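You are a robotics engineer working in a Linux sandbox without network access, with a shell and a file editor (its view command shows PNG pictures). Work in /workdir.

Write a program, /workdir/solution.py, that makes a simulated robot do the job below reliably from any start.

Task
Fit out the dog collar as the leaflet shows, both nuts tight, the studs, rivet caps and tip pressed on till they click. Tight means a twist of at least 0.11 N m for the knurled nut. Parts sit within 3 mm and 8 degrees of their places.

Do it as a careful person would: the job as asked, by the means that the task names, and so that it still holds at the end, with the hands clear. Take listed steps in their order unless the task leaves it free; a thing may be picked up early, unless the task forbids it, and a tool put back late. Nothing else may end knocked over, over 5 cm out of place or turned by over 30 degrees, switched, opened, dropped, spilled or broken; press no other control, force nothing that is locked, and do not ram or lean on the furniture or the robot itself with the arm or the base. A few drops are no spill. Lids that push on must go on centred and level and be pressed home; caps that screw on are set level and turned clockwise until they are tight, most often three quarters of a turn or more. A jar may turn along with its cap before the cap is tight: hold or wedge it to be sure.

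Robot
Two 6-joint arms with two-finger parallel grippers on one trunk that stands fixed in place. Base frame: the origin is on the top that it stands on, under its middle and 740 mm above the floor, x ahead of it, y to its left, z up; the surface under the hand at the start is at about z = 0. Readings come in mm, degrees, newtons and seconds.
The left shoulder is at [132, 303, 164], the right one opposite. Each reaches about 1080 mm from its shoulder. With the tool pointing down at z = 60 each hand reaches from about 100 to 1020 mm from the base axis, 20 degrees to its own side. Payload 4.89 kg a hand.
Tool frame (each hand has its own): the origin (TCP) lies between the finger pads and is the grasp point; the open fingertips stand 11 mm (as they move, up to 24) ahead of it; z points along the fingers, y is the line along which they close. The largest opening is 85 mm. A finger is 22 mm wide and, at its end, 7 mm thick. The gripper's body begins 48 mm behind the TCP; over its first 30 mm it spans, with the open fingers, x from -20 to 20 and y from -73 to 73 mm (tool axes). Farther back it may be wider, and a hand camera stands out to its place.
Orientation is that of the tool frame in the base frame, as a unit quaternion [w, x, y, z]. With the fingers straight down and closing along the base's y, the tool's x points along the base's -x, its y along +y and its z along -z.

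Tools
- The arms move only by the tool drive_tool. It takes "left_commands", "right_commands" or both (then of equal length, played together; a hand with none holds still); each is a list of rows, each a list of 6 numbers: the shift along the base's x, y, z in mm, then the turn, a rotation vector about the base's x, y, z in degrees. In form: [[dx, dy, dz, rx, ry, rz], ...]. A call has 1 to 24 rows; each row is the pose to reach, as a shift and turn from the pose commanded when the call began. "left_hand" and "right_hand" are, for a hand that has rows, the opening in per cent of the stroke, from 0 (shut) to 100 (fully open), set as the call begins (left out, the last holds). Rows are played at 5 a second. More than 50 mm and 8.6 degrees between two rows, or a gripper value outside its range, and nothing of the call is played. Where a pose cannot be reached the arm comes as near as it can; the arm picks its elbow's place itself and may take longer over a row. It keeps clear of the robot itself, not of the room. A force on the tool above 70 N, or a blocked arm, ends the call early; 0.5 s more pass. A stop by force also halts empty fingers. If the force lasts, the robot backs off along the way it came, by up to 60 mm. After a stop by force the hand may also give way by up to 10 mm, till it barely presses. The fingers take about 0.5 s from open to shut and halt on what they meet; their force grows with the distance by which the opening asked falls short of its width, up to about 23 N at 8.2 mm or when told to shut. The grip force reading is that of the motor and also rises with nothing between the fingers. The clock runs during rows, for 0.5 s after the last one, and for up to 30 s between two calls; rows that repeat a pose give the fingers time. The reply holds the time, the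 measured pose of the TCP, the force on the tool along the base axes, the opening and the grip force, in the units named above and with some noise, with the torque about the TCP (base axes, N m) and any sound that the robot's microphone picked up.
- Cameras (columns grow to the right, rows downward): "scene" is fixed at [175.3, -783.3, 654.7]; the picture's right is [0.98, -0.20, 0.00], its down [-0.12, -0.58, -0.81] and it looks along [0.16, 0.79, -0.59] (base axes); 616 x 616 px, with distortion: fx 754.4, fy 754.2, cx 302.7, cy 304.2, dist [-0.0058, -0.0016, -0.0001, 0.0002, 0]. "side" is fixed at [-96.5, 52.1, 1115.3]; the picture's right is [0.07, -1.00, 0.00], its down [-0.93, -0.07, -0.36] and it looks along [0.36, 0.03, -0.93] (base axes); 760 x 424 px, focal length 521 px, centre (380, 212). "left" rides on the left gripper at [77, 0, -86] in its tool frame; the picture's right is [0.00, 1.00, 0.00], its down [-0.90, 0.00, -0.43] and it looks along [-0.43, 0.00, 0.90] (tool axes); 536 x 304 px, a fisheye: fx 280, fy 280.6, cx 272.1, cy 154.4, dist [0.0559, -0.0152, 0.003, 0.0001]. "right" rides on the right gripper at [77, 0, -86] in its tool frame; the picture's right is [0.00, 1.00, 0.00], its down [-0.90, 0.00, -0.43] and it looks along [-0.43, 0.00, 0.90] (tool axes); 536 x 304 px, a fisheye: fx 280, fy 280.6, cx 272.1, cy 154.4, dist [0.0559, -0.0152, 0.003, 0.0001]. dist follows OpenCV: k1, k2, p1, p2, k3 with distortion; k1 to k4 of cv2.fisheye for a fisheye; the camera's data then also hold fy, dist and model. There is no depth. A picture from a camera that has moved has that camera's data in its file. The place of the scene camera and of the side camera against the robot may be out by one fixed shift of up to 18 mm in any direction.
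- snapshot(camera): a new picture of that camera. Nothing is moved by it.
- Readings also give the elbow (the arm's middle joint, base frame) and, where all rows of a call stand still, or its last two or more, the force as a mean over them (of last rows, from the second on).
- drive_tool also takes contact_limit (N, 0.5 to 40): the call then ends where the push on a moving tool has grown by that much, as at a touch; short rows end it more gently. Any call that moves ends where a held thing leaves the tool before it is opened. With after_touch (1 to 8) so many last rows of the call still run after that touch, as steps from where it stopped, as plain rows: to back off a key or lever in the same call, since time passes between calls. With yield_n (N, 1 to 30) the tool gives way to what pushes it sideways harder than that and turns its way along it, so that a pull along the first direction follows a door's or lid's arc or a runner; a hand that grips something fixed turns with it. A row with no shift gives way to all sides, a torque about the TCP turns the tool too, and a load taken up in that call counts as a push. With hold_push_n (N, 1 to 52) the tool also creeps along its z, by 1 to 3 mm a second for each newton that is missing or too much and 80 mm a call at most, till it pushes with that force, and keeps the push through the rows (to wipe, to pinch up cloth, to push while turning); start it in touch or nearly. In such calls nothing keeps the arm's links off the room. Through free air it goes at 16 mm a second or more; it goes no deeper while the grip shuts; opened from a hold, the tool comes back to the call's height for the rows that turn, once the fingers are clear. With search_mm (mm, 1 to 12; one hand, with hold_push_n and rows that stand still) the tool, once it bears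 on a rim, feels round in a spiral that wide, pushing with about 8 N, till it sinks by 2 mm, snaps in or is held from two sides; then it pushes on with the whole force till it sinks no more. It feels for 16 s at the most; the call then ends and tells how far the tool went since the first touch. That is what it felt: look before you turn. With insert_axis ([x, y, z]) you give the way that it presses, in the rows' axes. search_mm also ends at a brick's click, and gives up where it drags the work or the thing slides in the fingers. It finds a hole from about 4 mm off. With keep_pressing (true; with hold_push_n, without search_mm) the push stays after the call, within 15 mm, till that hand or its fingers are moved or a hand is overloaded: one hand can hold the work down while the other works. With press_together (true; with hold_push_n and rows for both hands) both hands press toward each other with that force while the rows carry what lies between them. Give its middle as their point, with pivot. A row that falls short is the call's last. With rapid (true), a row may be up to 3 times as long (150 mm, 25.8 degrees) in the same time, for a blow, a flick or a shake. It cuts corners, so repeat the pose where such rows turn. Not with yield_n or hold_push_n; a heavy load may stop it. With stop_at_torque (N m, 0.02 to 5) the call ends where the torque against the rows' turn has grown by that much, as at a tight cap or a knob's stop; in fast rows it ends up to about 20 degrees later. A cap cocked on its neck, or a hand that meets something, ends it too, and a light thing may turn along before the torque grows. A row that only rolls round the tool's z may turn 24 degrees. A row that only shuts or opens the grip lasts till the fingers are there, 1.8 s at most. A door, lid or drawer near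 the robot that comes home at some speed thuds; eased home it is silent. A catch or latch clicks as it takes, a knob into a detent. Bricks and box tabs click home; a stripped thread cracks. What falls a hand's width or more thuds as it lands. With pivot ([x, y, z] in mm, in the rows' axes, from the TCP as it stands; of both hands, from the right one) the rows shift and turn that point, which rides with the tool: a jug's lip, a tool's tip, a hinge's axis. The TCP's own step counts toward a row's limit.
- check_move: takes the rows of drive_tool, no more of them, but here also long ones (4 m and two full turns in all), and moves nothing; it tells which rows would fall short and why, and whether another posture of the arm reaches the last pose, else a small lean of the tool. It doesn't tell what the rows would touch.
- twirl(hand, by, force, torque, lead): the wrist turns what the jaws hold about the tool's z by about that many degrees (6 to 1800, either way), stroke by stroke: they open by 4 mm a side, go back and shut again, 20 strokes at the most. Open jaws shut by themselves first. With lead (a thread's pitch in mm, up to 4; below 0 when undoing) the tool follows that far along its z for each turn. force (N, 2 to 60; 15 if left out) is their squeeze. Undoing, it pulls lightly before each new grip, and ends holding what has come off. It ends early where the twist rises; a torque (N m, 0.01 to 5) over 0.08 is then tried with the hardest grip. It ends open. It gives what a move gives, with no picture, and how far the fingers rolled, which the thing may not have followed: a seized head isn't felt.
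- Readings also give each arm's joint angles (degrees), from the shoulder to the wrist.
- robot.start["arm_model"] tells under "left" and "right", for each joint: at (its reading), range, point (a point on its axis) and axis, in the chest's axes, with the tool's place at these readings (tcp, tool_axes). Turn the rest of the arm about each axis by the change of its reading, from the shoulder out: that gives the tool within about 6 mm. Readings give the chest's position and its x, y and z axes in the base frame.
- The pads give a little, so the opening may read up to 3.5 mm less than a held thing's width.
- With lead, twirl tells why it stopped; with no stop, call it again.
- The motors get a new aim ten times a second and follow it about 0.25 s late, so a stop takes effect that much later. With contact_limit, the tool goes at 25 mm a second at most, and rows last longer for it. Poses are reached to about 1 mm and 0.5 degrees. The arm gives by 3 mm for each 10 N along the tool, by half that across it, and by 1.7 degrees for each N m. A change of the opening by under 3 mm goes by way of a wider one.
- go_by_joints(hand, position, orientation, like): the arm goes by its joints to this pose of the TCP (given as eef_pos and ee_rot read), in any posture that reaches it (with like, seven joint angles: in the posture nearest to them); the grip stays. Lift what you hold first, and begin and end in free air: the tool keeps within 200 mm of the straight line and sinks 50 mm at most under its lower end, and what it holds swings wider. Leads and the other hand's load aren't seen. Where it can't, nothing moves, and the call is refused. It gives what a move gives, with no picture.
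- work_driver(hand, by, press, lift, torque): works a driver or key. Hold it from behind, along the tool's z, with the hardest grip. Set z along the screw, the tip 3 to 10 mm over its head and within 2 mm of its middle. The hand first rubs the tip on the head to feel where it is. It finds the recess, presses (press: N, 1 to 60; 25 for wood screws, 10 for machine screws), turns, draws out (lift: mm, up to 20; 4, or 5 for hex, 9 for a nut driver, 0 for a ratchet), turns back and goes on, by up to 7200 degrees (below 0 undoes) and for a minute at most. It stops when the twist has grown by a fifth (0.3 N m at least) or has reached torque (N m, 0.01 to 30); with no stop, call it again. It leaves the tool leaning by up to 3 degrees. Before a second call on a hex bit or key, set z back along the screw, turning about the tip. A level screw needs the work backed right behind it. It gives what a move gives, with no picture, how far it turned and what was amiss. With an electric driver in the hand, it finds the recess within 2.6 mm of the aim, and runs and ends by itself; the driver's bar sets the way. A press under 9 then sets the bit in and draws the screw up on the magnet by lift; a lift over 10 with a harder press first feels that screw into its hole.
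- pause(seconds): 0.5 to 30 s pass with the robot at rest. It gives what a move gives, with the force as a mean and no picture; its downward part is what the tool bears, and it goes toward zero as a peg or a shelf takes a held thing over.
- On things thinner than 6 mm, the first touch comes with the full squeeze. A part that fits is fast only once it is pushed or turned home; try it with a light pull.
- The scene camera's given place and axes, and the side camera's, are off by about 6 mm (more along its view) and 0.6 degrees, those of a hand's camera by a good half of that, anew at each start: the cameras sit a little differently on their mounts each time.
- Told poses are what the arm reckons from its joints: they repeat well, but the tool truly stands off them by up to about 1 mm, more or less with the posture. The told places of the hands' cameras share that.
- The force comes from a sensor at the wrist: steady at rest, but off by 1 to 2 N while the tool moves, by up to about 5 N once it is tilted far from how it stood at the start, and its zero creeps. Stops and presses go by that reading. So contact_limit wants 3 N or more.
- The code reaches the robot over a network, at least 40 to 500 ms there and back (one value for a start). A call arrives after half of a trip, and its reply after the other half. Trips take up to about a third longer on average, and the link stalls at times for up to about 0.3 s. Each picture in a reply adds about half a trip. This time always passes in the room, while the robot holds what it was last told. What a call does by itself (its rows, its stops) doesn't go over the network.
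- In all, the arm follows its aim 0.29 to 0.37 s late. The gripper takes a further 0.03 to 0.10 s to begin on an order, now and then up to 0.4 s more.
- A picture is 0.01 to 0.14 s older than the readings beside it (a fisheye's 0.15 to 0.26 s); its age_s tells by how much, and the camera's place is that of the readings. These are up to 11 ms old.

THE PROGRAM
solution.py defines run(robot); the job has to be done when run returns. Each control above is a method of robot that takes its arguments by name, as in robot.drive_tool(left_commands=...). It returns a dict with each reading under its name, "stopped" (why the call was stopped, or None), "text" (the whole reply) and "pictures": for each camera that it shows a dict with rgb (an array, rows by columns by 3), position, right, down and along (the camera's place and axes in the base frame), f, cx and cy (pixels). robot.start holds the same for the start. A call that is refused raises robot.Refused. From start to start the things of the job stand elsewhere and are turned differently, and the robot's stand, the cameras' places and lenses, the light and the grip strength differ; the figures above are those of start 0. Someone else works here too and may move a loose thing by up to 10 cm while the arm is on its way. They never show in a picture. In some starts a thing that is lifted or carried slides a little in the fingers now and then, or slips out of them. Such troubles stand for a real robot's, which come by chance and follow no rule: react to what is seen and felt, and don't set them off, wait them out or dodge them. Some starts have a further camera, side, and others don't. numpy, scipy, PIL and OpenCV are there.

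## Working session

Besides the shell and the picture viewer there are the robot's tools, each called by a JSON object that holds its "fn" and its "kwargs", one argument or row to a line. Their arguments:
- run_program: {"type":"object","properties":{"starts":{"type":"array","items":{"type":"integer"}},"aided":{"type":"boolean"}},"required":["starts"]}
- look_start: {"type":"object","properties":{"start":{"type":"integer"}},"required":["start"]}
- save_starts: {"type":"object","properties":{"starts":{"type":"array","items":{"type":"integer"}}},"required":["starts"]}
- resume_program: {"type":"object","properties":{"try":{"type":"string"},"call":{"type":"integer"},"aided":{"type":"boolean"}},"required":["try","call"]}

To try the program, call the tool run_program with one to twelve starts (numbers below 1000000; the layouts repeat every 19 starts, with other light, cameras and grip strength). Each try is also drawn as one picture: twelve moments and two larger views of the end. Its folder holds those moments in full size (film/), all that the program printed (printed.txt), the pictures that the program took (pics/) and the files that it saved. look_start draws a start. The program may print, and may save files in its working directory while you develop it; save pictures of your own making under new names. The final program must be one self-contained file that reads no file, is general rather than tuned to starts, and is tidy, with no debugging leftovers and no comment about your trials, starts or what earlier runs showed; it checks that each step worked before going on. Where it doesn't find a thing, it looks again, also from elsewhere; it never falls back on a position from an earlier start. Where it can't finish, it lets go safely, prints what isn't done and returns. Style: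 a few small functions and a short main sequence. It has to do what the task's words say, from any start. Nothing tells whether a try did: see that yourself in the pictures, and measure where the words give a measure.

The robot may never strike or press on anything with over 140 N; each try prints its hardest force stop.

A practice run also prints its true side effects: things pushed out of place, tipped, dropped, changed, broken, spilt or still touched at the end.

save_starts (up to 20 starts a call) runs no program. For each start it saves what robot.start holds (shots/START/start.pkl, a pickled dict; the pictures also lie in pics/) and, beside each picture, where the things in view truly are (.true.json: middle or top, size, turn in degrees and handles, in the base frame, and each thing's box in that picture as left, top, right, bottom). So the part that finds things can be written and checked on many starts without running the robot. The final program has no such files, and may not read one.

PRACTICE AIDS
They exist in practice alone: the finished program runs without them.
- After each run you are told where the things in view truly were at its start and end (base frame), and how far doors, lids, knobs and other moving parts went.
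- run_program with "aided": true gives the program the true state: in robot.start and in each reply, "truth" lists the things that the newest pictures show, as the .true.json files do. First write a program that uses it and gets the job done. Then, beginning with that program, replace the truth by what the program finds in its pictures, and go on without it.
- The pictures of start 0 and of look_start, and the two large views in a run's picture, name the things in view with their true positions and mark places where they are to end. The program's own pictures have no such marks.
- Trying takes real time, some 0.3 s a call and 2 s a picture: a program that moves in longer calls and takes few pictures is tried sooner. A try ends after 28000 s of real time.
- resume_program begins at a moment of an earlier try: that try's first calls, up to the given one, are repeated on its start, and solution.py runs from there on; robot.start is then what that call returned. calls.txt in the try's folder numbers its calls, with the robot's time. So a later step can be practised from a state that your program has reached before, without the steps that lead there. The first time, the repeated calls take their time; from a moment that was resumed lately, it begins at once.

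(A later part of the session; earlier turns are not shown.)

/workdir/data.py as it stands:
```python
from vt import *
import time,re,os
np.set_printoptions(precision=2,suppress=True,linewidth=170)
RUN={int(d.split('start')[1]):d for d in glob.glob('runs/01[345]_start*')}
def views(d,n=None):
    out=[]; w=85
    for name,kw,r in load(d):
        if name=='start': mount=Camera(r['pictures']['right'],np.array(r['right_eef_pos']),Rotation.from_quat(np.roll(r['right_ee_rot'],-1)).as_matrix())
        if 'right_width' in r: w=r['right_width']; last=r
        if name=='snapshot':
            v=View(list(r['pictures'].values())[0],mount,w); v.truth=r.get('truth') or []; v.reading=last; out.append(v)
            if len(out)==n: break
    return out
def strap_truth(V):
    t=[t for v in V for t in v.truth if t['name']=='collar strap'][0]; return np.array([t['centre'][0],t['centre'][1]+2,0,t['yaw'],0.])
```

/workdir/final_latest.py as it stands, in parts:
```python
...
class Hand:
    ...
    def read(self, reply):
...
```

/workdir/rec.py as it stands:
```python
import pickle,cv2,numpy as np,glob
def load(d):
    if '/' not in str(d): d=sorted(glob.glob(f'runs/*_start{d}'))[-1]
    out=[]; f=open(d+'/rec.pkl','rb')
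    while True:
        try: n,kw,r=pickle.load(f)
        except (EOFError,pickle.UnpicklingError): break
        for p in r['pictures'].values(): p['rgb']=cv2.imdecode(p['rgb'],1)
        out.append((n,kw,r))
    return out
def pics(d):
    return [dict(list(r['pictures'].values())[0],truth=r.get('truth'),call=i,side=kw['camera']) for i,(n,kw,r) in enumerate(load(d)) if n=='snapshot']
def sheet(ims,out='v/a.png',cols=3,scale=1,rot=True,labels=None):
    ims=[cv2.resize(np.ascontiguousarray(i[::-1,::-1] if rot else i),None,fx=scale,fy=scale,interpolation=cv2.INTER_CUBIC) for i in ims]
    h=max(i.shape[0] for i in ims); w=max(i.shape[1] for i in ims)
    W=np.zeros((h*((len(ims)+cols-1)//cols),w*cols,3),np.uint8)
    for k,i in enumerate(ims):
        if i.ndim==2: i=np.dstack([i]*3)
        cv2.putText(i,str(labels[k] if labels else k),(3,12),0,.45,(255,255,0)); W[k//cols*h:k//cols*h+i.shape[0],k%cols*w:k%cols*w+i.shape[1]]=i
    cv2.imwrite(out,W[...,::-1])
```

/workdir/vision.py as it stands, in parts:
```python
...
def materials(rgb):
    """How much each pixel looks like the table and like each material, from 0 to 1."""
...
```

{"fn": "run_program", "kwargs": {
  "starts": [1,2,3,4],
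  "aided": true
}}

```text
start 1: the program ran to its end; ended at 303 s after 165 calls; force stops 0; side effects: none; picture: runs/037_start1/film.png
truly, at the start (base frame, mm): buckle middle [178.0, 252.0, 16.0], turned -83.0 degrees; lead ring middle [185.0, 188.0, 16.0], turned -83.0 degrees; cover tab middle [222.0, 114.0, 16.0], turned -83.0 degrees; name plate middle [167.0, 107.0, 15.0], turned -83.0 degrees; knurled nut middle [409.0, 20.0, 5.0], turned -71.0 degrees; rivet cap middle [467.0, 152.0, 5.0], turned 19.0 degrees; knurled nut middle [280.0, 38.0, 5.0], turned -177.0 degrees; rivet cap middle [434.0, 192.0, 5.0], turned 159.0 degrees; stone stud middle [277.0, -6.0, 7.0], turned 71.0 degrees; cone stud middle [183.0, -62.0, 9.0], turned 38.0 degrees; stone stud middle [227.0, -139.0, 7.0], turned -173.0 degrees; stone stud middle [467.0, 19.0, 7.0], turned 36.0 degrees; cone stud middle [152.0, -292.0, 9.0], turned -23.0 degrees; stone stud middle [397.0, -81.0, 7.0], turned 162.0 degrees; strap tip middle [262.0, -320.0, 5.0], turned 1.0 degrees; leaflet middle [533.0, -274.0, 133.0], turned -89.0 degrees
truly, at the end (base frame, mm): buckle middle [178.0, 252.0, 16.0], turned -83.0 degrees; lead ring middle [185.0, 188.0, 16.0], turned -83.0 degrees; cover tab middle [222.0, 114.0, 16.0], turned -83.0 degrees; name plate middle [167.0, 107.0, 15.0], turned -83.0 degrees; knurled nut middle [409.0, 20.0, 5.0], turned -71.0 degrees; rivet cap middle [467.0, 152.0, 5.0], turned 19.0 degrees; knurled nut middle [280.0, 38.0, 5.0], turned -177.0 degrees; rivet cap middle [434.0, 192.0, 5.0], turned 159.0 degrees; stone stud middle [277.0, -6.0, 7.0], turned 71.0 degrees; cone stud middle [183.0, -62.0, 9.0], turned 38.0 degrees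; stone stud middle [227.0, -139.0, 7.0], turned -173.0 degrees; stone stud middle [467.0, 19.0, 7.0], turned 36.0 degrees; cone stud middle [152.0, -292.0, 9.0], turned -23.0 degrees; stone stud middle [397.0, -81.0, 7.0], turned 162.0 degrees; strap tip middle [344.0, -203.0, 19.0], turned -90.0 degrees; collar strap middle [345.0, 48.0, 22.0], turned -90.0 degrees
real 257 from 09:21:59

start 2: the program ran to its end; ended at 375 s after 168 calls; force stops 0; side effects: none; picture: runs/037_start2/film.png
truly, at the start (base frame, mm): buckle middle [280.0, 205.0, 16.0], turned -105.0 degrees; lead ring middle [263.0, 143.0, 16.0], turned -105.0 degrees; cover tab middle [269.0, 61.0, 16.0], turned -105.0 degrees; name plate middle [215.0, 75.0, 15.0], turned -105.0 degrees; knurled nut middle [516.0, 44.0, 5.0], turned 174.0 degrees; rivet cap middle [495.0, -77.0, 5.0], turned 171.0 degrees; knurled nut middle [311.0, -66.0, 5.0], turned 137.0 degrees; rivet cap middle [317.0, -139.0, 5.0], turned -93.0 degrees; stone stud middle [497.0, -10.0, 7.0], turned 116.0 degrees; cone stud middle [255.0, -124.0, 9.0], turned 169.0 degrees; stone stud middle [296.0, -430.0, 7.0], turned -58.0 degrees; stone stud middle [220.0, -31.0, 7.0], turned 95.0 degrees; cone stud middle [253.0, -55.0, 9.0], turned -44.0 degrees; stone stud middle [171.0, -360.0, 7.0], turned 15.0 degrees; strap tip middle [323.0, -37.0, 5.0], turned -149.0 degrees; leaflet middle [567.0, -381.0, 133.0], turned -89.0 degrees
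truly, at the end (base frame, mm): buckle middle [280.0, 205.0, 16.0], turned -105.0 degrees; lead ring middle [263.0, 143.0, 16.0], turned -105.0 degrees; cover tab middle [269.0, 61.0, 16.0], turned -105.0 degrees; name plate middle [215.0, 75.0, 15.0], turned -105.0 degrees; knurled nut middle [516.0, 44.0, 5.0], turned 174.0 degrees; rivet cap middle [495.0, -77.0, 5.0], turned 171.0 degrees; knurled nut middle [311.0, -66.0, 5.0], turned 137.0 degrees; rivet cap middle [317.0, -139.0, 5.0], turned -93.0 degrees; stone stud middle [497.0, -10.0, 7.0], turned 116.0 degrees; cone stud middle [255.0, -124.0, 9.0], turned 169.0 degrees; stone stud middle [296.0, -430.0, 7.0], turned -58.0 degrees; stone stud middle [220.0, -31.0, 7.0], turned 95.0 degrees; cone stud middle [253.0, -55.0, 9.0], turned -44.0 degrees; stone stud middle [171.0, -360.0, 7.0], turned 15.0 degrees; strap tip middle [394.0, -304.0, 20.0], turned -89.0 degrees; collar strap middle [395.0, -52.0, 22.0], turned -90.0 degrees
real 294 from 09:21:57

start 3: the program ran to its end; ended at 288 s after 167 calls; force stops 0; side effects: none; picture: runs/037_start3/film.png
truly, at the start (base frame, mm): buckle middle [275.0, 302.0, 16.0], turned -90.0 degrees; lead ring middle [275.0, 238.0, 16.0], turned -90.0 degrees; cover tab middle [303.0, 160.0, 16.0], turned -90.0 degrees; name plate middle [247.0, 160.0, 15.0], turned -90.0 degrees; knurled nut middle [472.0, 63.0, 5.0], turned -121.0 degrees; rivet cap middle [112.0, -34.0, 5.0], turned -141.0 degrees; knurled nut middle [310.0, 52.0, 5.0], turned -92.0 degrees; rivet cap middle [169.0, 354.0, 5.0], turned -133.0 degrees; stone stud middle [273.0, -139.0, 7.0], turned 95.0 degrees; cone stud middle [340.0, -336.0, 9.0],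 turned 19.0 degrees; stone stud middle [487.0, -2.0, 7.0], turned -14.0 degrees; stone stud middle [449.0, -25.0, 7.0], turned -78.0 degrees; cone stud middle [184.0, 64.0, 9.0], turned -71.0 degrees; stone stud middle [219.0, 74.0, 7.0], turned -28.0 degrees; strap tip middle [174.0, -238.0, 5.0], turned 64.0 degrees; leaflet middle [581.0, -283.0, 133.0], turned -83.0 degrees
truly, at the end (base frame, mm): buckle middle [275.0, 302.0, 16.0], turned -90.0 degrees; lead ring middle [275.0, 238.0, 16.0], turned -90.0 degrees; cover tab middle [303.0, 160.0, 16.0], turned -90.0 degrees; name plate middle [247.0, 160.0, 15.0], turned -90.0 degrees; knurled nut middle [472.0, 63.0, 5.0], turned -121.0 degrees; rivet cap middle [112.0, -34.0, 5.0], turned -141.0 degrees; knurled nut middle [310.0, 52.0, 5.0], turned -92.0 degrees; rivet cap middle [169.0, 354.0, 5.0], turned -133.0 degrees; stone stud middle [273.0, -139.0, 7.0], turned 95.0 degrees; cone stud middle [340.0, -336.0, 9.0], turned 19.0 degrees; stone stud middle [487.0, -2.0, 7.0], turned -14.0 degrees; stone stud middle [449.0, -25.0, 7.0], turned -78.0 degrees; cone stud middle [184.0, 64.0, 9.0], turned -71.0 degrees; stone stud middle [219.0, 74.0, 7.0], turned -28.0 degrees; strap tip middle [395.0, -204.0, 19.0], turned -90.0 degrees; collar strap middle [395.0, 47.0, 22.0], turned -90.0 degrees
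real 240 from 09:21:58

start 4: the program ran to its end; ended at 453 s after 218 calls; force stops 0; side effects: none; picture: runs/037_start4/film.png
truly, at the start (base frame, mm): buckle middle [260.0, 152.0, 16.0], turned -89.0 degrees; lead ring middle [261.0, 88.0, 16.0], turned -89.0 degrees; cover tab middle [291.0, 11.0, 16.0], turned -89.0 degrees; name plate middle [235.0, 10.0, 15.0], turned -89.0 degrees; knurled nut middle [440.0, 215.0, 5.0], turned -37.0 degrees; rivet cap middle [464.0, 14.0, 5.0], turned 30.0 degrees; knurled nut middle [482.0, 176.0, 5.0], turned -59.0 degrees; rivet cap middle [231.0, -286.0, 5.0], turned 69.0 degrees; stone stud middle [486.0, -177.0, 7.0], turned -104.0 degrees; cone stud middle [137.0, -148.0, 9.0], turned 71.0 degrees; stone stud middle [195.0, -432.0, 7.0], turned -45.0 degrees; stone stud middle [232.0, -216.0, 7.0], turned 66.0 degrees; cone stud middle [140.0, -202.0, 9.0], turned 3.0 degrees; stone stud middle [226.0, -173.0, 7.0], turned -115.0 degrees; strap tip middle [279.0, -134.0, 5.0], turned 96.0 degrees; leaflet middle [615.0, -460.0, 133.0], turned -90.0 degrees
truly, at the end (base frame, mm): buckle middle [260.0, 152.0, 16.0], turned -89.0 degrees; lead ring middle [261.0, 88.0, 16.0], turned -89.0 degrees; cover tab middle [291.0, 11.0, 16.0], turned -89.0 degrees; name plate middle [235.0, 10.0, 15.0], turned -89.0 degrees; knurled nut middle [440.0, 215.0, 5.0], turned -37.0 degrees; rivet cap middle [464.0, 14.0, 5.0], turned 30.0 degrees; knurled nut middle [482.0, 176.0, 5.0], turned -59.0 degrees; rivet cap middle [231.0, -286.0, 5.0], turned 69.0 degrees; stone stud middle [486.0, -177.0, 7.0], turned -104.0 degrees; cone stud middle [137.0, -148.0, 9.0], turned 71.0 degrees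; stone stud middle [195.0, -432.0, 7.0], turned -45.0 degrees; stone stud middle [232.0, -216.0, 7.0], turned 66.0 degrees; cone stud middle [140.0, -202.0, 9.0], turned 3.0 degrees; stone stud middle [226.0, -173.0, 7.0], turned -115.0 degrees; strap tip middle [395.0, -405.0, 18.0], turned -90.0 degrees; parts rest middle [262.0, 70.0, 7.0], turned -89.0 degrees
real 367 from 09:21:57
```

```bash
cd /workdir && for s in 1 2 3 4; do echo "--- $s"; grep -v "^  #\|^LEAD\|^ROOM\|^CALIB\|^STRAP" runs/037_start$s/log.txt | grep -v "^LOCATE\|^LEANING\|^HELD\|^=====" | cut -c1-190; done
```

```text
--- 1
PLAN [258.66, -319.48, 25.76, 0.0, 11.0] w38 a0.0 t0 cost 0.0
PLAN [257.82, -319.35, 25.76, 0.68, 11.0] w38 a0.0 t0 cost 0.01
PLAN [313.14, -290.0, 25.76, 0.0, 11.0] w38 a0.0 t0 cost 0.0
LOWERED 3 [0.04, 0.0, 0.3, 0.23, 0.02] False
MISHAP put down on purpose
PLAN [313.14, -290.0, 25.76, 0.0, 11.0] w38 a0.0 t0 cost 1.5
PLAN [313.01, -289.55, 25.76, -0.16, 11.0] w38 a0.0 t0 cost 1.5
SIDE 0.77 0.42 [313.14, -289.7, 0.0, 1.26, 0.68] TRUE strap tip [317.0, -290.0, 5.0] yaw 0.0 tilt 11 [-4.0, 14.0]
PRETEND TRUE strap tip [317.0, -290.0, 5.0] yaw 0.0 tilt 11 [-4.0, 14.0]
PLAN [305.32, -289.52, 24.5, -0.16, 4.0] w38 a0.0 t15 cost 22.01
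PLAN [323.58, -322.0, 27.36, 0.0, 4.0] w38 a0.0 t15 cost 16.5
PLAN [162.8, -156.0, 26.64, 0.0, -11.0] w38 a0.0 t0 cost 1.5
PLAN [244.46, -86.0, 27.09, 0.0, -33.0] w38 a0 t-22 cost -20.5
LOWERED 3 [0.17, 0.1, -1.9, -0.35, 0.13] False
PLAN [254.86, -86.0, 25.76, 0.0, -11.0] w38 a0.0 t0 cost 1.5
PLAN [253.06, -84.96, 25.76, 0.21, 11.0] w38 a0.0 t0 cost 1.5
SIDE 0.81 0.39 [254.27, -84.51, 0.0, 2.37, 3.83] TRUE strap tip [258.0, -86.0, 5.0] yaw 0.0 tilt 11 [-4.0, 14.0]
PRETEND TRUE strap tip [258.0, -86.0, 5.0] yaw 0.0 tilt 11 [-4.0, 14.0]
PLAN [242.25, -85.0, 25.93, 0.21, -33.0] w38 a0 t-22 cost -14.99
PLAN [222.86, -18.0, 25.76, 0.0, -11.0] w38 a0.0 t0 cost 1.5
LOWERED 3 [0.14, 0.7, 18.67, -0.03, 0.16] False
LOWERED 3 [-0.06, 0.8, 18.37, -0.1, 0.16] False
PLAN [222.86, -18.0, 25.76, 0.0, -11.0] w38 a0.0 t0 cost 0.0
PLAN [245.06, -14.97, 24.68, -8.15, -11.0] w38 a0.0 t0 cost 5.67
SIDE 0.38 0.63 [244.43, -15.27, 0.0, 173.36, -2.3] TRUE strap tip [239.0, -15.0, 6.0] yaw 173.0 tilt 180 [0.0, 12.0]
PLAN [253.69, -16.34, 24.68, -6.64, 11.0] w38 a0.0 t0 cost 5.59
PLAN [232.19, -44.53, 27.09, -35.0, -33.0] w38 a0 t-22 cost -21.3
LOWERED 3 [0.07, 0.11, -1.47, -0.21, 0.51] False
PLAN [239.14, -50.0, 25.76, 0.0, 11.0] w38 a0.0 t0 cost 1.5
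PLAN [240.32, -49.62, 27.97, -34.49, 11.0] w38 a0.0 t0 cost 2.19
SIDE 0.55 0.68 [241.59, -51.05, 0.0, -34.12, 0.3] TRUE strap tip [244.0, -53.0, 6.0] yaw -35.0 tilt 180 [0.0, 12.0]
PLAN [231.93, -44.51, 25.93, -34.12, -33.0] w38 a0 t-22 cost -14.31
PLAN [191.64, -2.0, 26.48, 0.0, 4.0] w38 a0.0 t15 cost 16.5
PLAN [172.86, -118.0, 25.76, 0.0, -11.0] w38 a0.0 t0 cost 1.5
LOWERED 3 [0.1, -0.4, 8.97, 0.32, 0.73] False
LOWERED 3 [0.1, -0.4, 8.97, 0.32, 0.73] False
PLAN [172.86, -118.0, 25.76, 0.0, -11.0] w38 a0.0 t0 cost 1.5
PLAN [192.9, -117.88, 25.76, -0.51, -11.0] w38 a0.0 t0 cost 1.49
SIDE 0.66 0.41 [193.44, -118.22, 0.0, 179.83, 6.66] TRUE strap tip [188.0, -118.0, 5.0] yaw -180.0 tilt 11 [-4.0, 14.0]
LOWERED 4 [0.08, -0.35, 4.56, -0.14, 0.49] False
LOWERED 4 [0.08, -0.35, 4.36, -0.14, 0.49] False
SEARCHED [-1.12, 0.85, -0.44, -0.13, 2.51] True
SEATED strap tip True 0.79 [0.05, 0.62, 1.01] [344.72, -199.62, 17.21, -90.06, 0.0] TRUE strap tip [344.0, -203.0, 19.0] yaw -90.0 tilt 2 [12.0, 26.0]
--- 2
PLAN [325.48, -34.25, 25.76, 31.23, -11.0] w38 a0.0 t0 cost 0.62
PLAN [326.2, -34.96, 25.76, 30.66, -11.0] w38 a0.0 t0 cost 9.86
PLAN [218.86, -92.0, 25.76, 0.0, -11.0] w38 a0.0 t0 cost 0.0
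LOWERED 3 [-0.33, 0.2, 0.0, 0.13, 0.09] False
MISHAP put down on purpose
PLAN [218.86, -92.0, 25.76, 0.0, -11.0] w38 a0.0 t0 cost 1.5
PLAN [218.89, -91.17, 25.76, -1.8, -11.0] w38 a0.0 t0 cost 1.54
SIDE 0.74 0.37 [219.5, -92.04, 0.0, 180.01, 6.99] TRUE strap tip [214.0, -91.0, 5.0] yaw -180.0 tilt 11 [-4.0, 14.0]
PRETEND TRUE strap tip [214.0, -91.0, 5.0] yaw -180.0 tilt 11 [-4.0, 14.0]
PLAN [227.35, -91.44, 24.68, -1.8, 11.0] w38 a0.0 t0 cost 7.03
PLAN [192.1, -117.87, 26.64, 145.0, 11.0] w38 a0.0 t0 cost 1.4
PLAN [178.1, -77.87, 26.64, 145.0, 11.0] w38 a0.0 t0 cost 1.4
PLAN [158.1, -107.87, 26.64, 145.0, 11.0] w38 a0.0 t0 cost 1.4
PLAN [200.1, -153.87, 26.64, 145.0, 11.0] w38 a0.0 t0 cost 1.4
PLAN [166.1, -143.87, 26.64, 145.0, 11.0] w38 a0.0 t0 cost 1.4
PLAN [224.19, -176.53, 27.09, -35.0, -33.0] w38 a0 t-22 cost -19.8
LOWERED 3 [0.5, 0.33, -1.88, -0.41, -0.03] False
PLAN [231.14, -182.0, 25.76, 0.0, 11.0] w38 a0.0 t0 cost 1.5
PLAN [232.2, -181.28, 25.76, -35.12, 11.0] w38 a0.0 t0 cost 0.8
SIDE 0.78 0.38 [232.95, -182.22, 0.0, -32.89, 5.5] TRUE strap tip [236.0, -184.0, 5.0] yaw -35.0 tilt 11 [-4.0, 14.0]
PRETEND TRUE strap tip [236.0, -184.0, 5.0] yaw -35.0 tilt 11 [-4.0, 14.0]
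PLAN [223.36, -175.06, 25.93, -35.12, -33.0] w38 a0 t-22 cost -15.69
PLAN [206.86, -158.0, 25.76, 0.0, -11.0] w38 a0.0 t0 cost 1.5
MISHAP stopped in row 19 (right hand): the arm was blocked; the commanded pose is now the measured one
PLAN [206.86, -158.0, 25.76, 0.0, -11.0] w38 a0.0 t0 cost 1.5
LOWERED 3 [-0.24, 0.1, 9.76, 0.19, 0.16] False
LOWERED 3 [-0.24, 0.1, 9.76, 0.19, 0.16] False
PLAN [206.86, -158.0, 25.76, 0.0, -11.0] w38 a0.0 t0 cost 1.5
PLAN [225.68, -158.63, 25.76, 11.83, -11.0] w38 a0.0 t0 cost 1.26
SIDE 0.37 0.53 [226.58, -158.18, 0.0, -167.51, 1.03] TRUE strap tip [222.0, -159.0, 6.0] yaw -167.0 tilt 180 [0.0, 12.0]
PLAN [235.69, -156.17, 24.68, 12.49, 11.0] w38 a0.0 t0 cost 8.3
PLAN [260.19, -178.53, 27.09, -35.0, -33.0] w38 a0 t-22 cost -19.8
LOWERED 3 [0.04, 0.27, -2.2, -0.34, 0.08] False
PLAN [267.14, -184.0, 25.76, 0.0, 11.0] w38 a0.0 t0 cost 1.5
PLAN [267.71, -183.79, 26.93, -33.96, 11.0] w38 a0.0 t0 cost 0.82
SIDE 0.48 0.72 [269.58, -185.04, 0.0, -36.47, -1.06] TRUE strap tip [272.0, -186.0, 6.0] yaw -35.0 tilt 180 [0.0, 12.0]
PLAN [260.19, -178.1, 25.93, -36.47, -33.0] w38 a0 t-22 cost -15.72
PLAN [198.86, -122.0, 25.76, 0.0, -11.0] w38 a0.0 t0 cost 1.5
LOWERED 3 [0.71, -0.1, 9.49, -0.06, -0.0] False
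LOWERED 3 [0.71, -0.1, 9.49, -0.06, -0.0] False
PLAN [198.86, -122.0, 25.76, 0.0, -11.0] w38 a0.0 t0 cost 0.0
PLAN [217.81, -121.84, 25.76, -0.77, -11.0] w38 a0.0 t0 cost 0.02
SIDE 0.76 0.39 [218.53, -122.28, 0.0, 179.25, 7.27] TRUE strap tip [213.0, -122.0, 5.0] yaw 179.0 tilt 11 [-4.0, 14.0]
LOWERED 4 [0.18, 0.11, 5.0, -0.24, -0.0] False
LOWERED 4 [0.28, 0.11, 5.0, -0.24, -0.0] False
SEARCHED [-0.32, -0.09, -1.4, 0.73, 0.16] True
SEATED strap tip True 0.74 [-0.47, 0.16, -0.07] [394.05, -300.03, 16.56, -90.07, 0.0] TRUE strap tip [394.0, -304.0, 20.0] yaw -89.0 tilt 4 [13.0, 27.0]
--- 3
PLAN [173.12, -242.4, 25.76, 58.52, 11.0] w38 a0.0 t0 cost 1.17
PLAN [171.88, -241.96, 25.76, 63.7, 11.0] w38 a0.0 t0 cost 1.27
PLAN [207.14, -182.0, 25.76, 0.0, 11.0] w38 a0.0 t0 cost 0.0
LOWERED 3 [0.78, 0.3, 0.1, 0.21, 0.25] False
MISHAP put down on purpose
PLAN [207.14, -182.0, 25.76, 0.0, 11.0] w38 a0.0 t0 cost 1.5
PLAN [207.98, -181.28, 25.76, 0.95, 11.0] w38 a0.0 t0 cost 1.48
SIDE 0.76 0.49 [208.48, -181.81, 0.0, 0.89, 8.04] TRUE strap tip [212.0, -181.0, 5.0] yaw 0.0 tilt 11 [-4.0, 14.0]
PRETEND TRUE strap tip [212.0, -181.0, 5.0] yaw 0.0 tilt 11 [-4.0, 14.0]
PLAN [200.29, -181.41, 24.5, 0.95, 4.0] w38 a0.0 t15 cost 21.99
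PLAN [172.8, -160.0, 26.64, 0.0, -11.0] w38 a0.0 t0 cost 1.5
PLAN [206.8, -146.0, 26.64, 0.0, -11.0] w38 a0.0 t0 cost 1.5
PLAN [176.46, -124.0, 27.09, 0.0, -33.0] w38 a0 t-22 cost -20.5
LOWERED 3 [0.28, 0.1, -2.43, -0.11, 0.13] False
PLAN [186.86, -124.0, 25.76, 0.0, -11.0] w38 a0.0 t0 cost 1.5
PLAN [186.02, -123.95, 24.68, -1.59, 11.0] w38 a0.0 t0 cost 6.98
SIDE 0.73 0.42 [186.32, -123.98, 0.0, -1.39, 5.49] TRUE strap tip [189.0, -123.0, 5.0] yaw -1.0 tilt 11 [-4.0, 14.0]
PRETEND TRUE strap tip [189.0, -123.0, 5.0] yaw -1.0 tilt 11 [-4.0, 14.0]
PLAN [175.2, -123.57, 25.93, -1.59, -33.0] w38 a0 t-22 cost -15.02
PLAN [162.86, -98.0, 25.76, 0.0, -11.0] w38 a0.0 t0 cost 1.5
LOWERED 3 [0.29, 0.3, 7.67, 0.1, -0.0] False
LOWERED 3 [0.29, 0.3, 7.57, 0.1, -0.0] False
PLAN [162.86, -98.0, 25.76, 0.0, -11.0] w38 a0.0 t0 cost 0.0
PLAN [185.52, -95.5, 24.68, -5.09, -11.0] w38 a0.0 t0 cost 5.61
SIDE 0.35 0.58 [184.32, -96.29, 0.0, 176.53, 1.16] TRUE strap tip [179.0, -95.0, 6.0] yaw 177.0 tilt 180 [0.0, 12.0]
PLAN [193.63, -96.86, 24.68, -3.47, 11.0] w38 a0.0 t0 cost 5.74
PLAN [192.1, -85.87, 26.64, -35.0, -11.0] w38 a0.0 t0 cost 0.7
PLAN [168.1, -59.87, 26.64, 145.0, 11.0] w38 a0.0 t0 cost 2.9
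PLAN [226.19, -90.53, 27.09, -35.0, -33.0] w38 a0 t-22 cost -21.3
LOWERED 3 [0.16, 0.39, -2.25, -0.16, -0.18] False
PLAN [233.14, -96.0, 25.76, 0.0, 11.0] w38 a0.0 t0 cost 1.5
PLAN [234.96, -96.0, 29.31, -34.52, 11.0] w38 a0.0 t0 cost 2.19
SIDE 0.5 0.7 [237.22, -96.92, 0.0, -35.8, -1.17] TRUE strap tip [239.0, -98.0, 6.0] yaw -35.0 tilt 180 [0.0, 12.0]
PLAN [227.76, -90.09, 25.93, -35.8, -33.0] w38 a0 t-22 cost -14.27
PLAN [210.86, -70.0, 25.76, 0.0, -11.0] w38 a0.0 t0 cost 1.5
LOWERED 3 [-0.27, -0.5, 9.62, 0.32, -0.51] False
LOWERED 3 [-0.27, -0.5, 9.62, 0.32, -0.51] False
PLAN [210.86, -70.0, 25.76, 0.0, -11.0] w38 a0.0 t0 cost 1.5
PLAN [230.28, -70.05, 25.76, -1.67, -11.0] w38 a0.0 t0 cost 1.47
SIDE 0.72 0.41 [230.28, -70.81, 0.0, 179.97, 7.29] TRUE strap tip [224.0, -70.0, 5.0] yaw 180.0 tilt 11 [-4.0, 14.0]
LOWERED 4 [-0.15, -0.37, 4.85, 0.0, -0.16] False
LOWERED 4 [-0.15, -0.37, 4.85, 0.0, -0.16] False
SEARCHED [-0.05, 0.03, -0.15, 0.0, -0.32] True
SEATED strap tip True 0.85 [0.11, -0.44, -0.66] [395.18, -200.2, 16.74, -90.12, 0.0] TRUE strap tip [395.0, -204.0, 19.0] yaw -90.0 tilt 0 [12.0, 25.0]
--- 4
PLAN [279.96, -141.34, 25.76, -87.12, -11.0] w38 a0.0 t0 cost 1.74
PLAN [279.41, -139.34, 25.76, -83.47, -11.0] w38 a0.0 t0 cost 1.67
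PLAN [290.86, -194.0, 25.76, 0.0, -11.0] w38 a0.0 t0 cost 0.0
LOWERED 3 [0.44, -0.4, 0.2, -0.34, -0.02] False
MISHAP put down on purpose
PLAN [290.86, -194.0, 25.76, 0.0, -11.0] w38 a0.0 t0 cost 1.5
PLAN [289.88, -194.5, 25.76, 0.25, -11.0] w38 a0.0 t0 cost 1.5
SIDE 0.63 0.41 [291.07, -194.92, 0.0, -180.95, 6.65] TRUE strap tip [285.0, -194.0, 5.0] yaw 180.0 tilt 11 [-4.0, 14.0]
PRETEND TRUE strap tip [285.0, -194.0, 5.0] yaw 180.0 tilt 11 [-4.0, 14.0]
PLAN [298.35, -194.46, 24.68, 0.25, 11.0] w38 a0.0 t0 cost 7.05
PLAN [292.19, -222.53, 27.09, -35.0, -33.0] w38 a0 t-22 cost -19.8
LOWERED 3 [0.25, 0.23, -1.98, -0.1, -0.11] False
PLAN [299.14, -228.0, 25.76, 0.0, 11.0] w38 a0.0 t0 cost 1.5
PLAN [299.59, -227.75, 25.76, -35.54, 11.0] w38 a0.0 t0 cost 0.79
SIDE 0.69 0.37 [299.77, -228.19, 0.0, -33.99, 1.47] TRUE strap tip [303.0, -230.0, 5.0] yaw -36.0 tilt 11 [-4.0, 14.0]
PRETEND TRUE strap tip [303.0, -230.0, 5.0] yaw -36.0 tilt 11 [-4.0, 14.0]
PLAN [290.79, -221.47, 25.93, -35.54, -33.0] w38 a0 t-22 cost -15.7
PLAN [212.86, -118.0, 25.76, 0.0, -11.0] w38 a0.0 t0 cost 1.5
LOWERED 3 [-0.22, -0.2, 9.6, -0.35, -0.1] False
LOWERED 3 [-0.22, -0.1, 9.6, -0.35, -0.1] False
PLAN [212.86, -118.0, 25.76, 0.0, -11.0] w38 a0.0 t0 cost 0.0
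PLAN [234.68, -118.78, 25.76, 5.9, -11.0] w38 a0.0 t0 cost 0.12
SIDE 0.36 0.58 [234.27, -118.13, 0.0, -174.99, -1.78] TRUE strap tip [229.0, -118.0, 6.0] yaw -175.0 tilt 180 [0.0, 12.0]
PLAN [243.56, -117.32, 24.68, 5.01, 11.0] w38 a0.0 t0 cost 6.05
PLAN [188.1, -81.87, 26.64, -35.0, -11.0] w38 a0.0 t0 cost 0.7
PLAN [226.19, -84.53, 27.09, -35.0, -33.0] w38 a0 t-22 cost -21.3
LOWERED 3 [0.2, -0.1, -2.3, -0.21, 0.14] False
PLAN [233.14, -90.0, 25.76, 0.0, 11.0] w38 a0.0 t0 cost 1.5
PICK FAILED no strap tip is there [234.0, -90.0, 4.0, 0.0, 11.0]
AGAIN ['0.29 [236. -92.   4.]']
AGAIN ['0.89 [236. -92.   4.]', '0.17 [230. -79.   4.]', '0.16 [ 242. -105.    4.]']
PLAN [235.27, -91.48, 25.76, -39.01, 11.0] w38 a0.0 t0 cost 0.72
PLAN [235.16, -89.63, 26.66, -34.94, 11.0] w38 a0.0 t0 cost 0.8
SIDE 0.4 0.71 [236.41, -91.82, 0.0, -36.81, -0.3] TRUE strap tip [239.0, -93.0, 6.0] yaw -35.0 tilt 180 [0.0, 12.0]
PLAN [227.07, -84.83, 25.93, -36.81, -33.0] w38 a0 t-22 cost -15.73
PLAN [194.86, -86.0, 25.76, 0.0, -11.0] w38 a0.0 t0 cost 1.5
LOWERED 3 [-0.07, -0.2, 9.01, -0.38, 0.32] False
LOWERED 3 [-0.07, -0.2, 9.01, -0.38, 0.32] False
PLAN [194.86, -86.0, 25.76, 0.0, -11.0] w38 a0.0 t0 cost 1.5
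PICK FAILED no strap tip is there [194.0, -86.0, 4.0, 180.0, 11.0]
AGAIN ['0.88 [214. -87.   4.]', '0.15 [227. -80.   4.]', '0.15 [208. -74.   4.]']
PLAN [215.06, -86.64, 25.76, 3.6, -11.0] w38 a0.0 t0 cost 0.07
PICK FAILED no strap tip is there [214.2, -86.7, 4.0, 183.6, 11.0]
AGAIN ['0.86 [215. -88.   4.]', '0.19 [209. -75.   4.]', '0.15 [227. -80.   4.]']
PLAN [216.0, -87.75, 25.76, 3.38, -11.0] w38 a0.0 t0 cost 1.43
PICK FAILED no strap tip is there [215.14, -87.8, 4.0, 183.38, 11.0]
AGAIN ['0.85 [215. -85.   4.]', '0.20 [206. -96.   4.]', '0.19 [209. -75.   4.]', '0.15 [227. -80.   4.]']
AGAIN ['0.85 [215. -85.   4.]', '0.20 [206. -96.   4.]', '0.19 [209. -75.   4.]', '0.15 [227. -80.   4.]']
AGAIN ['0.85 [215. -85.   4.]', '0.20 [206. -96.   4.]', '0.19 [209. -75.   4.]', '0.15 [227. -80.   4.]']
AGAIN ['0.85 [215. -85.   4.]', '0.20 [206. -96.   4.]', '0.19 [209. -75.   4.]', '0.15 [227. -80.   4.]']
AGAIN ['0.85 [215. -85.   4.]', '0.20 [206. -96.   4.]', '0.19 [209. -75.   4.]', '0.15 [227. -80.   4.]']
AGAIN ['0.85 [215. -85.   4.]', '0.20 [206. -96.   4.]', '0.19 [209. -75.   4.]', '0.15 [227. -80.   4.]']
AGAIN ['0.85 [215. -85.   4.]', '0.20 [206. -96.   4.]', '0.19 [209. -75.   4.]', '0.15 [227. -80.   4.]']
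PLAN [215.85, -85.1, 25.76, -4.06, -11.0] w38 a0.0 t0 cost 1.42
PICK FAILED no strap tip is there [214.99, -85.03, 4.0, 175.94, 11.0]
PLAN [206.42, -97.2, 25.76, -72.91, -11.0] w38 a0.0 t0 cost 1.46
PLAN [215.48, -85.32, 25.76, -1.56, -11.0] w38 a0.0 t0 cost 0.03
SIDE 0.71 0.37 [216.69, -86.4, 0.0, 179.64, 7.73] TRUE strap tip [211.0, -86.0, 5.0] yaw 180.0 tilt 11 [-4.0, 14.0]
LOWERED 4 [0.37, 0.3, 4.73, -0.14, 0.32] False
LOWERED 4 [0.37, 0.3, 4.73, -0.3, 0.33] False
SEARCHED [-0.63, -0.9, 2.43, -0.62, -0.73] False
LOWERED 11 [-0.53, -0.9, 2.43, -0.62, -0.65] False
LOWERED 22 [0.12, -0.62, 1.52, -0.62, -0.65] True
SEATED strap tip True 0.85 [0.08, -0.9, -0.98] [394.91, -400.03, 16.38, -90.01, 0.0] TRUE strap tip [395.0, -405.0, 18.0] yaw -90.0 tilt 0 [12.0, 25.0]
```

```bash
cd /workdir && grep -B6 -A2 "blocked" runs/037_start2/log.txt | cut -c1-200 | head -20; grep  "^LEANING\|^LOCATE\|PICK F" runs/037_start4/log.txt | cut -c1-200;  cat runs/03[57]*/log.txt | grep "^LEANING strap tip" | grep "TRUE strap tip" | awk '{print $4}' | sort -n | tr '\n' ' '; echo;  cat runs/03[57]*/log.txt | grep "^LEANING strap tip" | grep -v "TRUE strap tip" | awk '{print $4}' | sort -n | tr '\n' ' '
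```

```text
  #88 195.7 13 r [223.1, -174.7, 23.6] -36 F [-2.0, 1.5, 2.8] Mz -0.05 w 47.5 0.2 stopped in row 13 (right hand): the force on the tool changed by as much as was asked; the commanded pose now lies on 
  #89 197.2 1 r [222.8, -174.7, 24.7] -36 F [-2.9, 1.5, 6.2] Mz -0.09 w 38.1 20.4 
  #90 199.2 4 r [222.7, -174.8, 38.5] -36 F [-1.1, 0.9, 0.5] Mz -0.08 w 38.1 20.9 
===== strap tip 250
ROOM 50.74 [206.0, -158.0, 4.0, 180.0, 11.0]
PLAN [206.86, -158.0, 25.76, 0.0, -11.0] w38 a0.0 t0 cost 1.5
  #93 205.0 20 r [292.1, -157.7, 69.7] 8 F [1.2, -1.0, -1.2] Mz -0.1 w 38.1 20.5 the right wrist leant on something, up to 22 N / stops so far: 1 / stopped in row 19 (right hand): the arm was blocked;
MISHAP stopped in row 19 (right hand): the arm was blocked; the commanded pose is now the measured one
===== strap tip 250
ROOM 50.74 [206.0, -158.0, 4.0, 180.0, 11.0]
LOCATE strap tip 0.86 [279.31, -138.49, 4.0, 96.53, 11.0] TRUE strap tip [279.0, -134.0, 5.0] yaw 96.0 tilt 11 [-4.0, 14.0]
LOCATE strap tip 0.64 [279.29, -139.14, 4.0, 96.52, 11.0] TRUE strap tip [279.0, -134.0, 5.0] yaw 96.0 tilt 11 [-4.0, 14.0]
LEANING strap tip 0.8 [289.02, -194.5, 3.98, 180.25, 16.74, -3.91] TRUE strap tip [285.0, -194.0, 5.0] yaw 180.0 tilt 11 [-4.0, 14.0]
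LEANING strap tip 0.92 [300.29, -228.26, 3.65, -35.54, 5.33, 3.17] TRUE strap tip [303.0, -230.0, 5.0] yaw -36.0 tilt 11 [-4.0, 14.0]
LEANING strap tip 0.9 [233.82, -118.86, 1.81, 185.9, 5.22, -2.55] TRUE strap tip [229.0, -118.0, 6.0] yaw -175.0 tilt 180 [0.0, 12.0]
LEANING strap tip 0.34 [235.56, -91.67, 6.09, -35.09, 0.42, 12.75] TRUE strap tip [239.0, -93.0, 6.0] yaw -35.0 tilt 180 [0.0, 12.0]
PICK FAILED no strap tip is there [234.0, -90.0, 4.0, 0.0, 11.0]
LEANING strap tip 0.7 [235.49, -90.17, 9.34, -34.94, -3.05, 9.78] TRUE strap tip [239.0, -93.0, 6.0] yaw -35.0 tilt 180 [0.0, 12.0]
LEANING strap tip 0.24 [214.66, -85.32, 4.29, -180.24, 5.1, -0.92] TRUE strap tip [211.0, -86.0, 5.0] yaw 180.0 tilt 11 [-4.0, 14.0]
PICK FAILED no strap tip is there [194.0, -86.0, 4.0, 180.0, 11.0]
LEANING strap tip 0.32 [213.75, -85.7, 3.92, -182.86, 20.38, 6.88] TRUE strap tip [211.0, -86.0, 5.0] yaw 180.0 tilt 11 [-4.0, 14.0]
PICK FAILED no strap tip is there [214.2, -86.7, 4.0, 183.6, 11.0]
LEANING strap tip 0.32 [213.56, -85.84, 4.45, 177.97, 23.59, 7.59] TRUE strap tip [211.0, -86.0, 5.0] yaw 180.0 tilt 11 [-4.0, 14.0]
PICK FAILED no strap tip is there [215.14, -87.8, 4.0, 183.38, 11.0]
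LEANING strap tip 0.33 [214.22, -85.78, 3.21, -182.16, 23.32, 8.75] TRUE strap tip [211.0, -86.0, 5.0] yaw 180.0 tilt 11 [-4.0, 14.0]
PICK FAILED no strap tip is there [214.99, -85.03, 4.0, 175.94, 11.0]
LEANING strap tip 0.92 [214.62, -85.3, 4.5, 178.44, 8.15, 0.3] TRUE strap tip [211.0, -86.0, 5.0] yaw 180.0 tilt 11 [-4.0, 14.0]
LOCATE strap tip 0.74 [214.96, -86.06, 4.0, 179.8, 11.0] TRUE strap tip [211.0, -86.0, 5.0] yaw 180.0 tilt 11 [-4.0, 14.0]
0.23 0.24 0.32 0.32 0.33 0.34 0.39 0.43 0.43 0.44 0.44 0.44 0.46 0.48 0.53 0.53 0.56 0.59 0.69 0.7 0.71 0.72 0.73 0.73 0.74 0.8 0.85 0.85 0.86 0.87 0.87 0.87 0.88 0.88 0.88 0.88 0.89 0.89 0.89 0.89 0.89 0.89 0.89 0.89 0.89 0.89 0.9 0.9 0.9 0.9 0.9 0.9 0.9 0.9 0.9 0.9 0.9 0.91 0.91 0.91 0.91 0.91 0.91 0.91 0.91 0.91 0.91 0.92 0.92 0.92 0.92 0.92 0.92 0.93 0.94 0.95 
0.16 0.18 0.18 0.18 0.19 0.2 0.2 0.2 0.2 0.2 0.21 0.22 0.24 0.25 0.25 0.25 0.29 0.29 0.3 0.3 0.31 0.34 0.35 0.36 0.42 
```

```bash
cd /workdir && grep -n "picture\|^LEANING" runs/037_start4/log.txt | grep -B2 "LEANING strap tip 0.[23]" | cut -c1-60 | head -12; python3 - <<'E'
from rec import *
exec(open('vision.py').read())
import re
L=open('runs/037_start4/log.txt').read().split('\n')
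P=pics('runs/037_start4'); ims=[]; last=[]
for l in L:
    m=re.search(r'picture (\d+)',l)
    if m: last.append(int(m[1]))
    if l.startswith('LEANING strap tip 0.2') or l.startswith('LEANING strap tip 0.34'):
        for n in last[-2:]:
            ims+= [P[n]['rgb'], np.uint8(255*materials(P[n]['rgb'])['brass'])]
sheet(ims,cols=2,scale=1)
E
```

```text
160:  #118 picture 24
162:  #120 picture 25
163:LEANING strap tip 0.34 [235.56, -91.67, 6.09, -35.09, 0.
--
201:  #150 picture 31
203:  #152 picture 32
204:LEANING strap tip 0.24 [214.66, -85.32, 4.29, -180.24, 5
--
212:  #158 picture 34
214:  #160 picture 35
215:LEANING strap tip 0.32 [213.75, -85.7, 3.92, -182.86, 20
--
```

View /workdir/v/a.png

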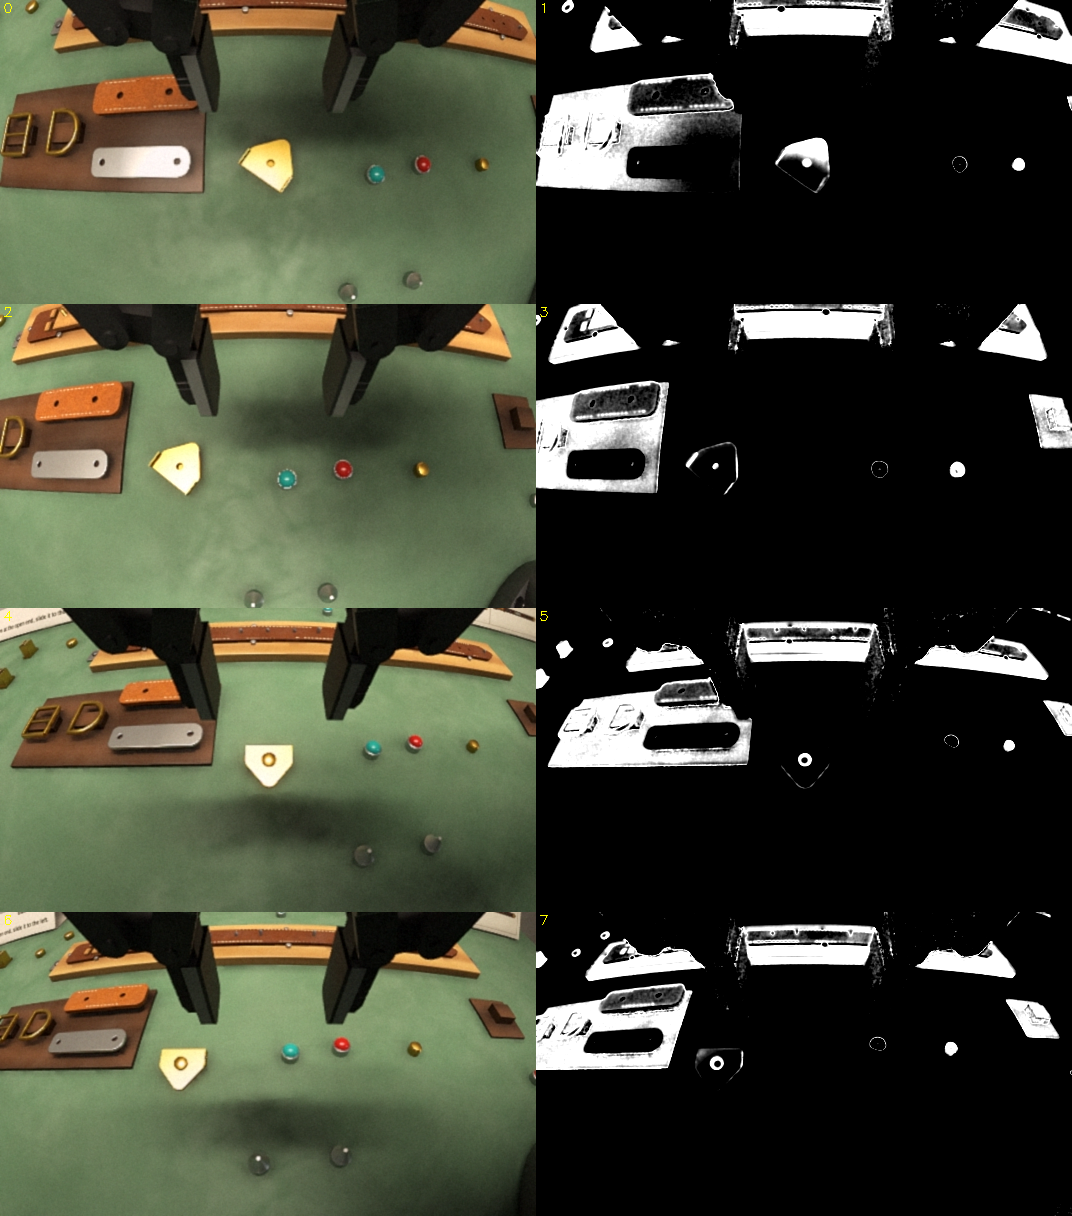

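```bash
cd /workdir && python3 - <<'E'
from rec import *
P=pics('runs/037_start4')
for n,(x,y) in {24:(270,185),25:(170,175),31:(255,150),32:(195,155)}.items():
    r=P[n]['rgb'][::-1,::-1]; print(r[y-2:y+3,x-2:x+3].mean((0,1)).round())
print(P[24]['rgb'][::-1,::-1][160,160], P[31]['rgb'][::-1,::-1][15,15])
E
cat bench.py | head -60; ls -la set*.pkl
```

```text
[176. 168. 127.]
[245. 242. 210.]
[254. 252. 221.]
[254. 246. 206.]
[255 249 245] [248 231 206]
from data import *
import pickle,copy
from multiprocessing import Pool
K={k.name:k for k in PARTS}
def samples(tag): return [s for s in pickle.load(open('set.pkl','rb')) if s['tag']==tag]
def view(s): return View(dict(s['picture'],rgb=cv2.imdecode(s['picture']['rgb'],1)),copy.deepcopy(s['cam']),s['width'])
def lists(s): return [np.array(eval(x)) for x in re.findall(r'\[.*?\]',s['line'])]
-rw-r--r-- 1 agent agent 595326879 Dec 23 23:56 set.pkl
-rw-r--r-- 1 agent agent  47480241 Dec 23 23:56 set_lying.pkl
-rw-r--r-- 1 agent agent 153486726 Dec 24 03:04 set_nov.pkl
```

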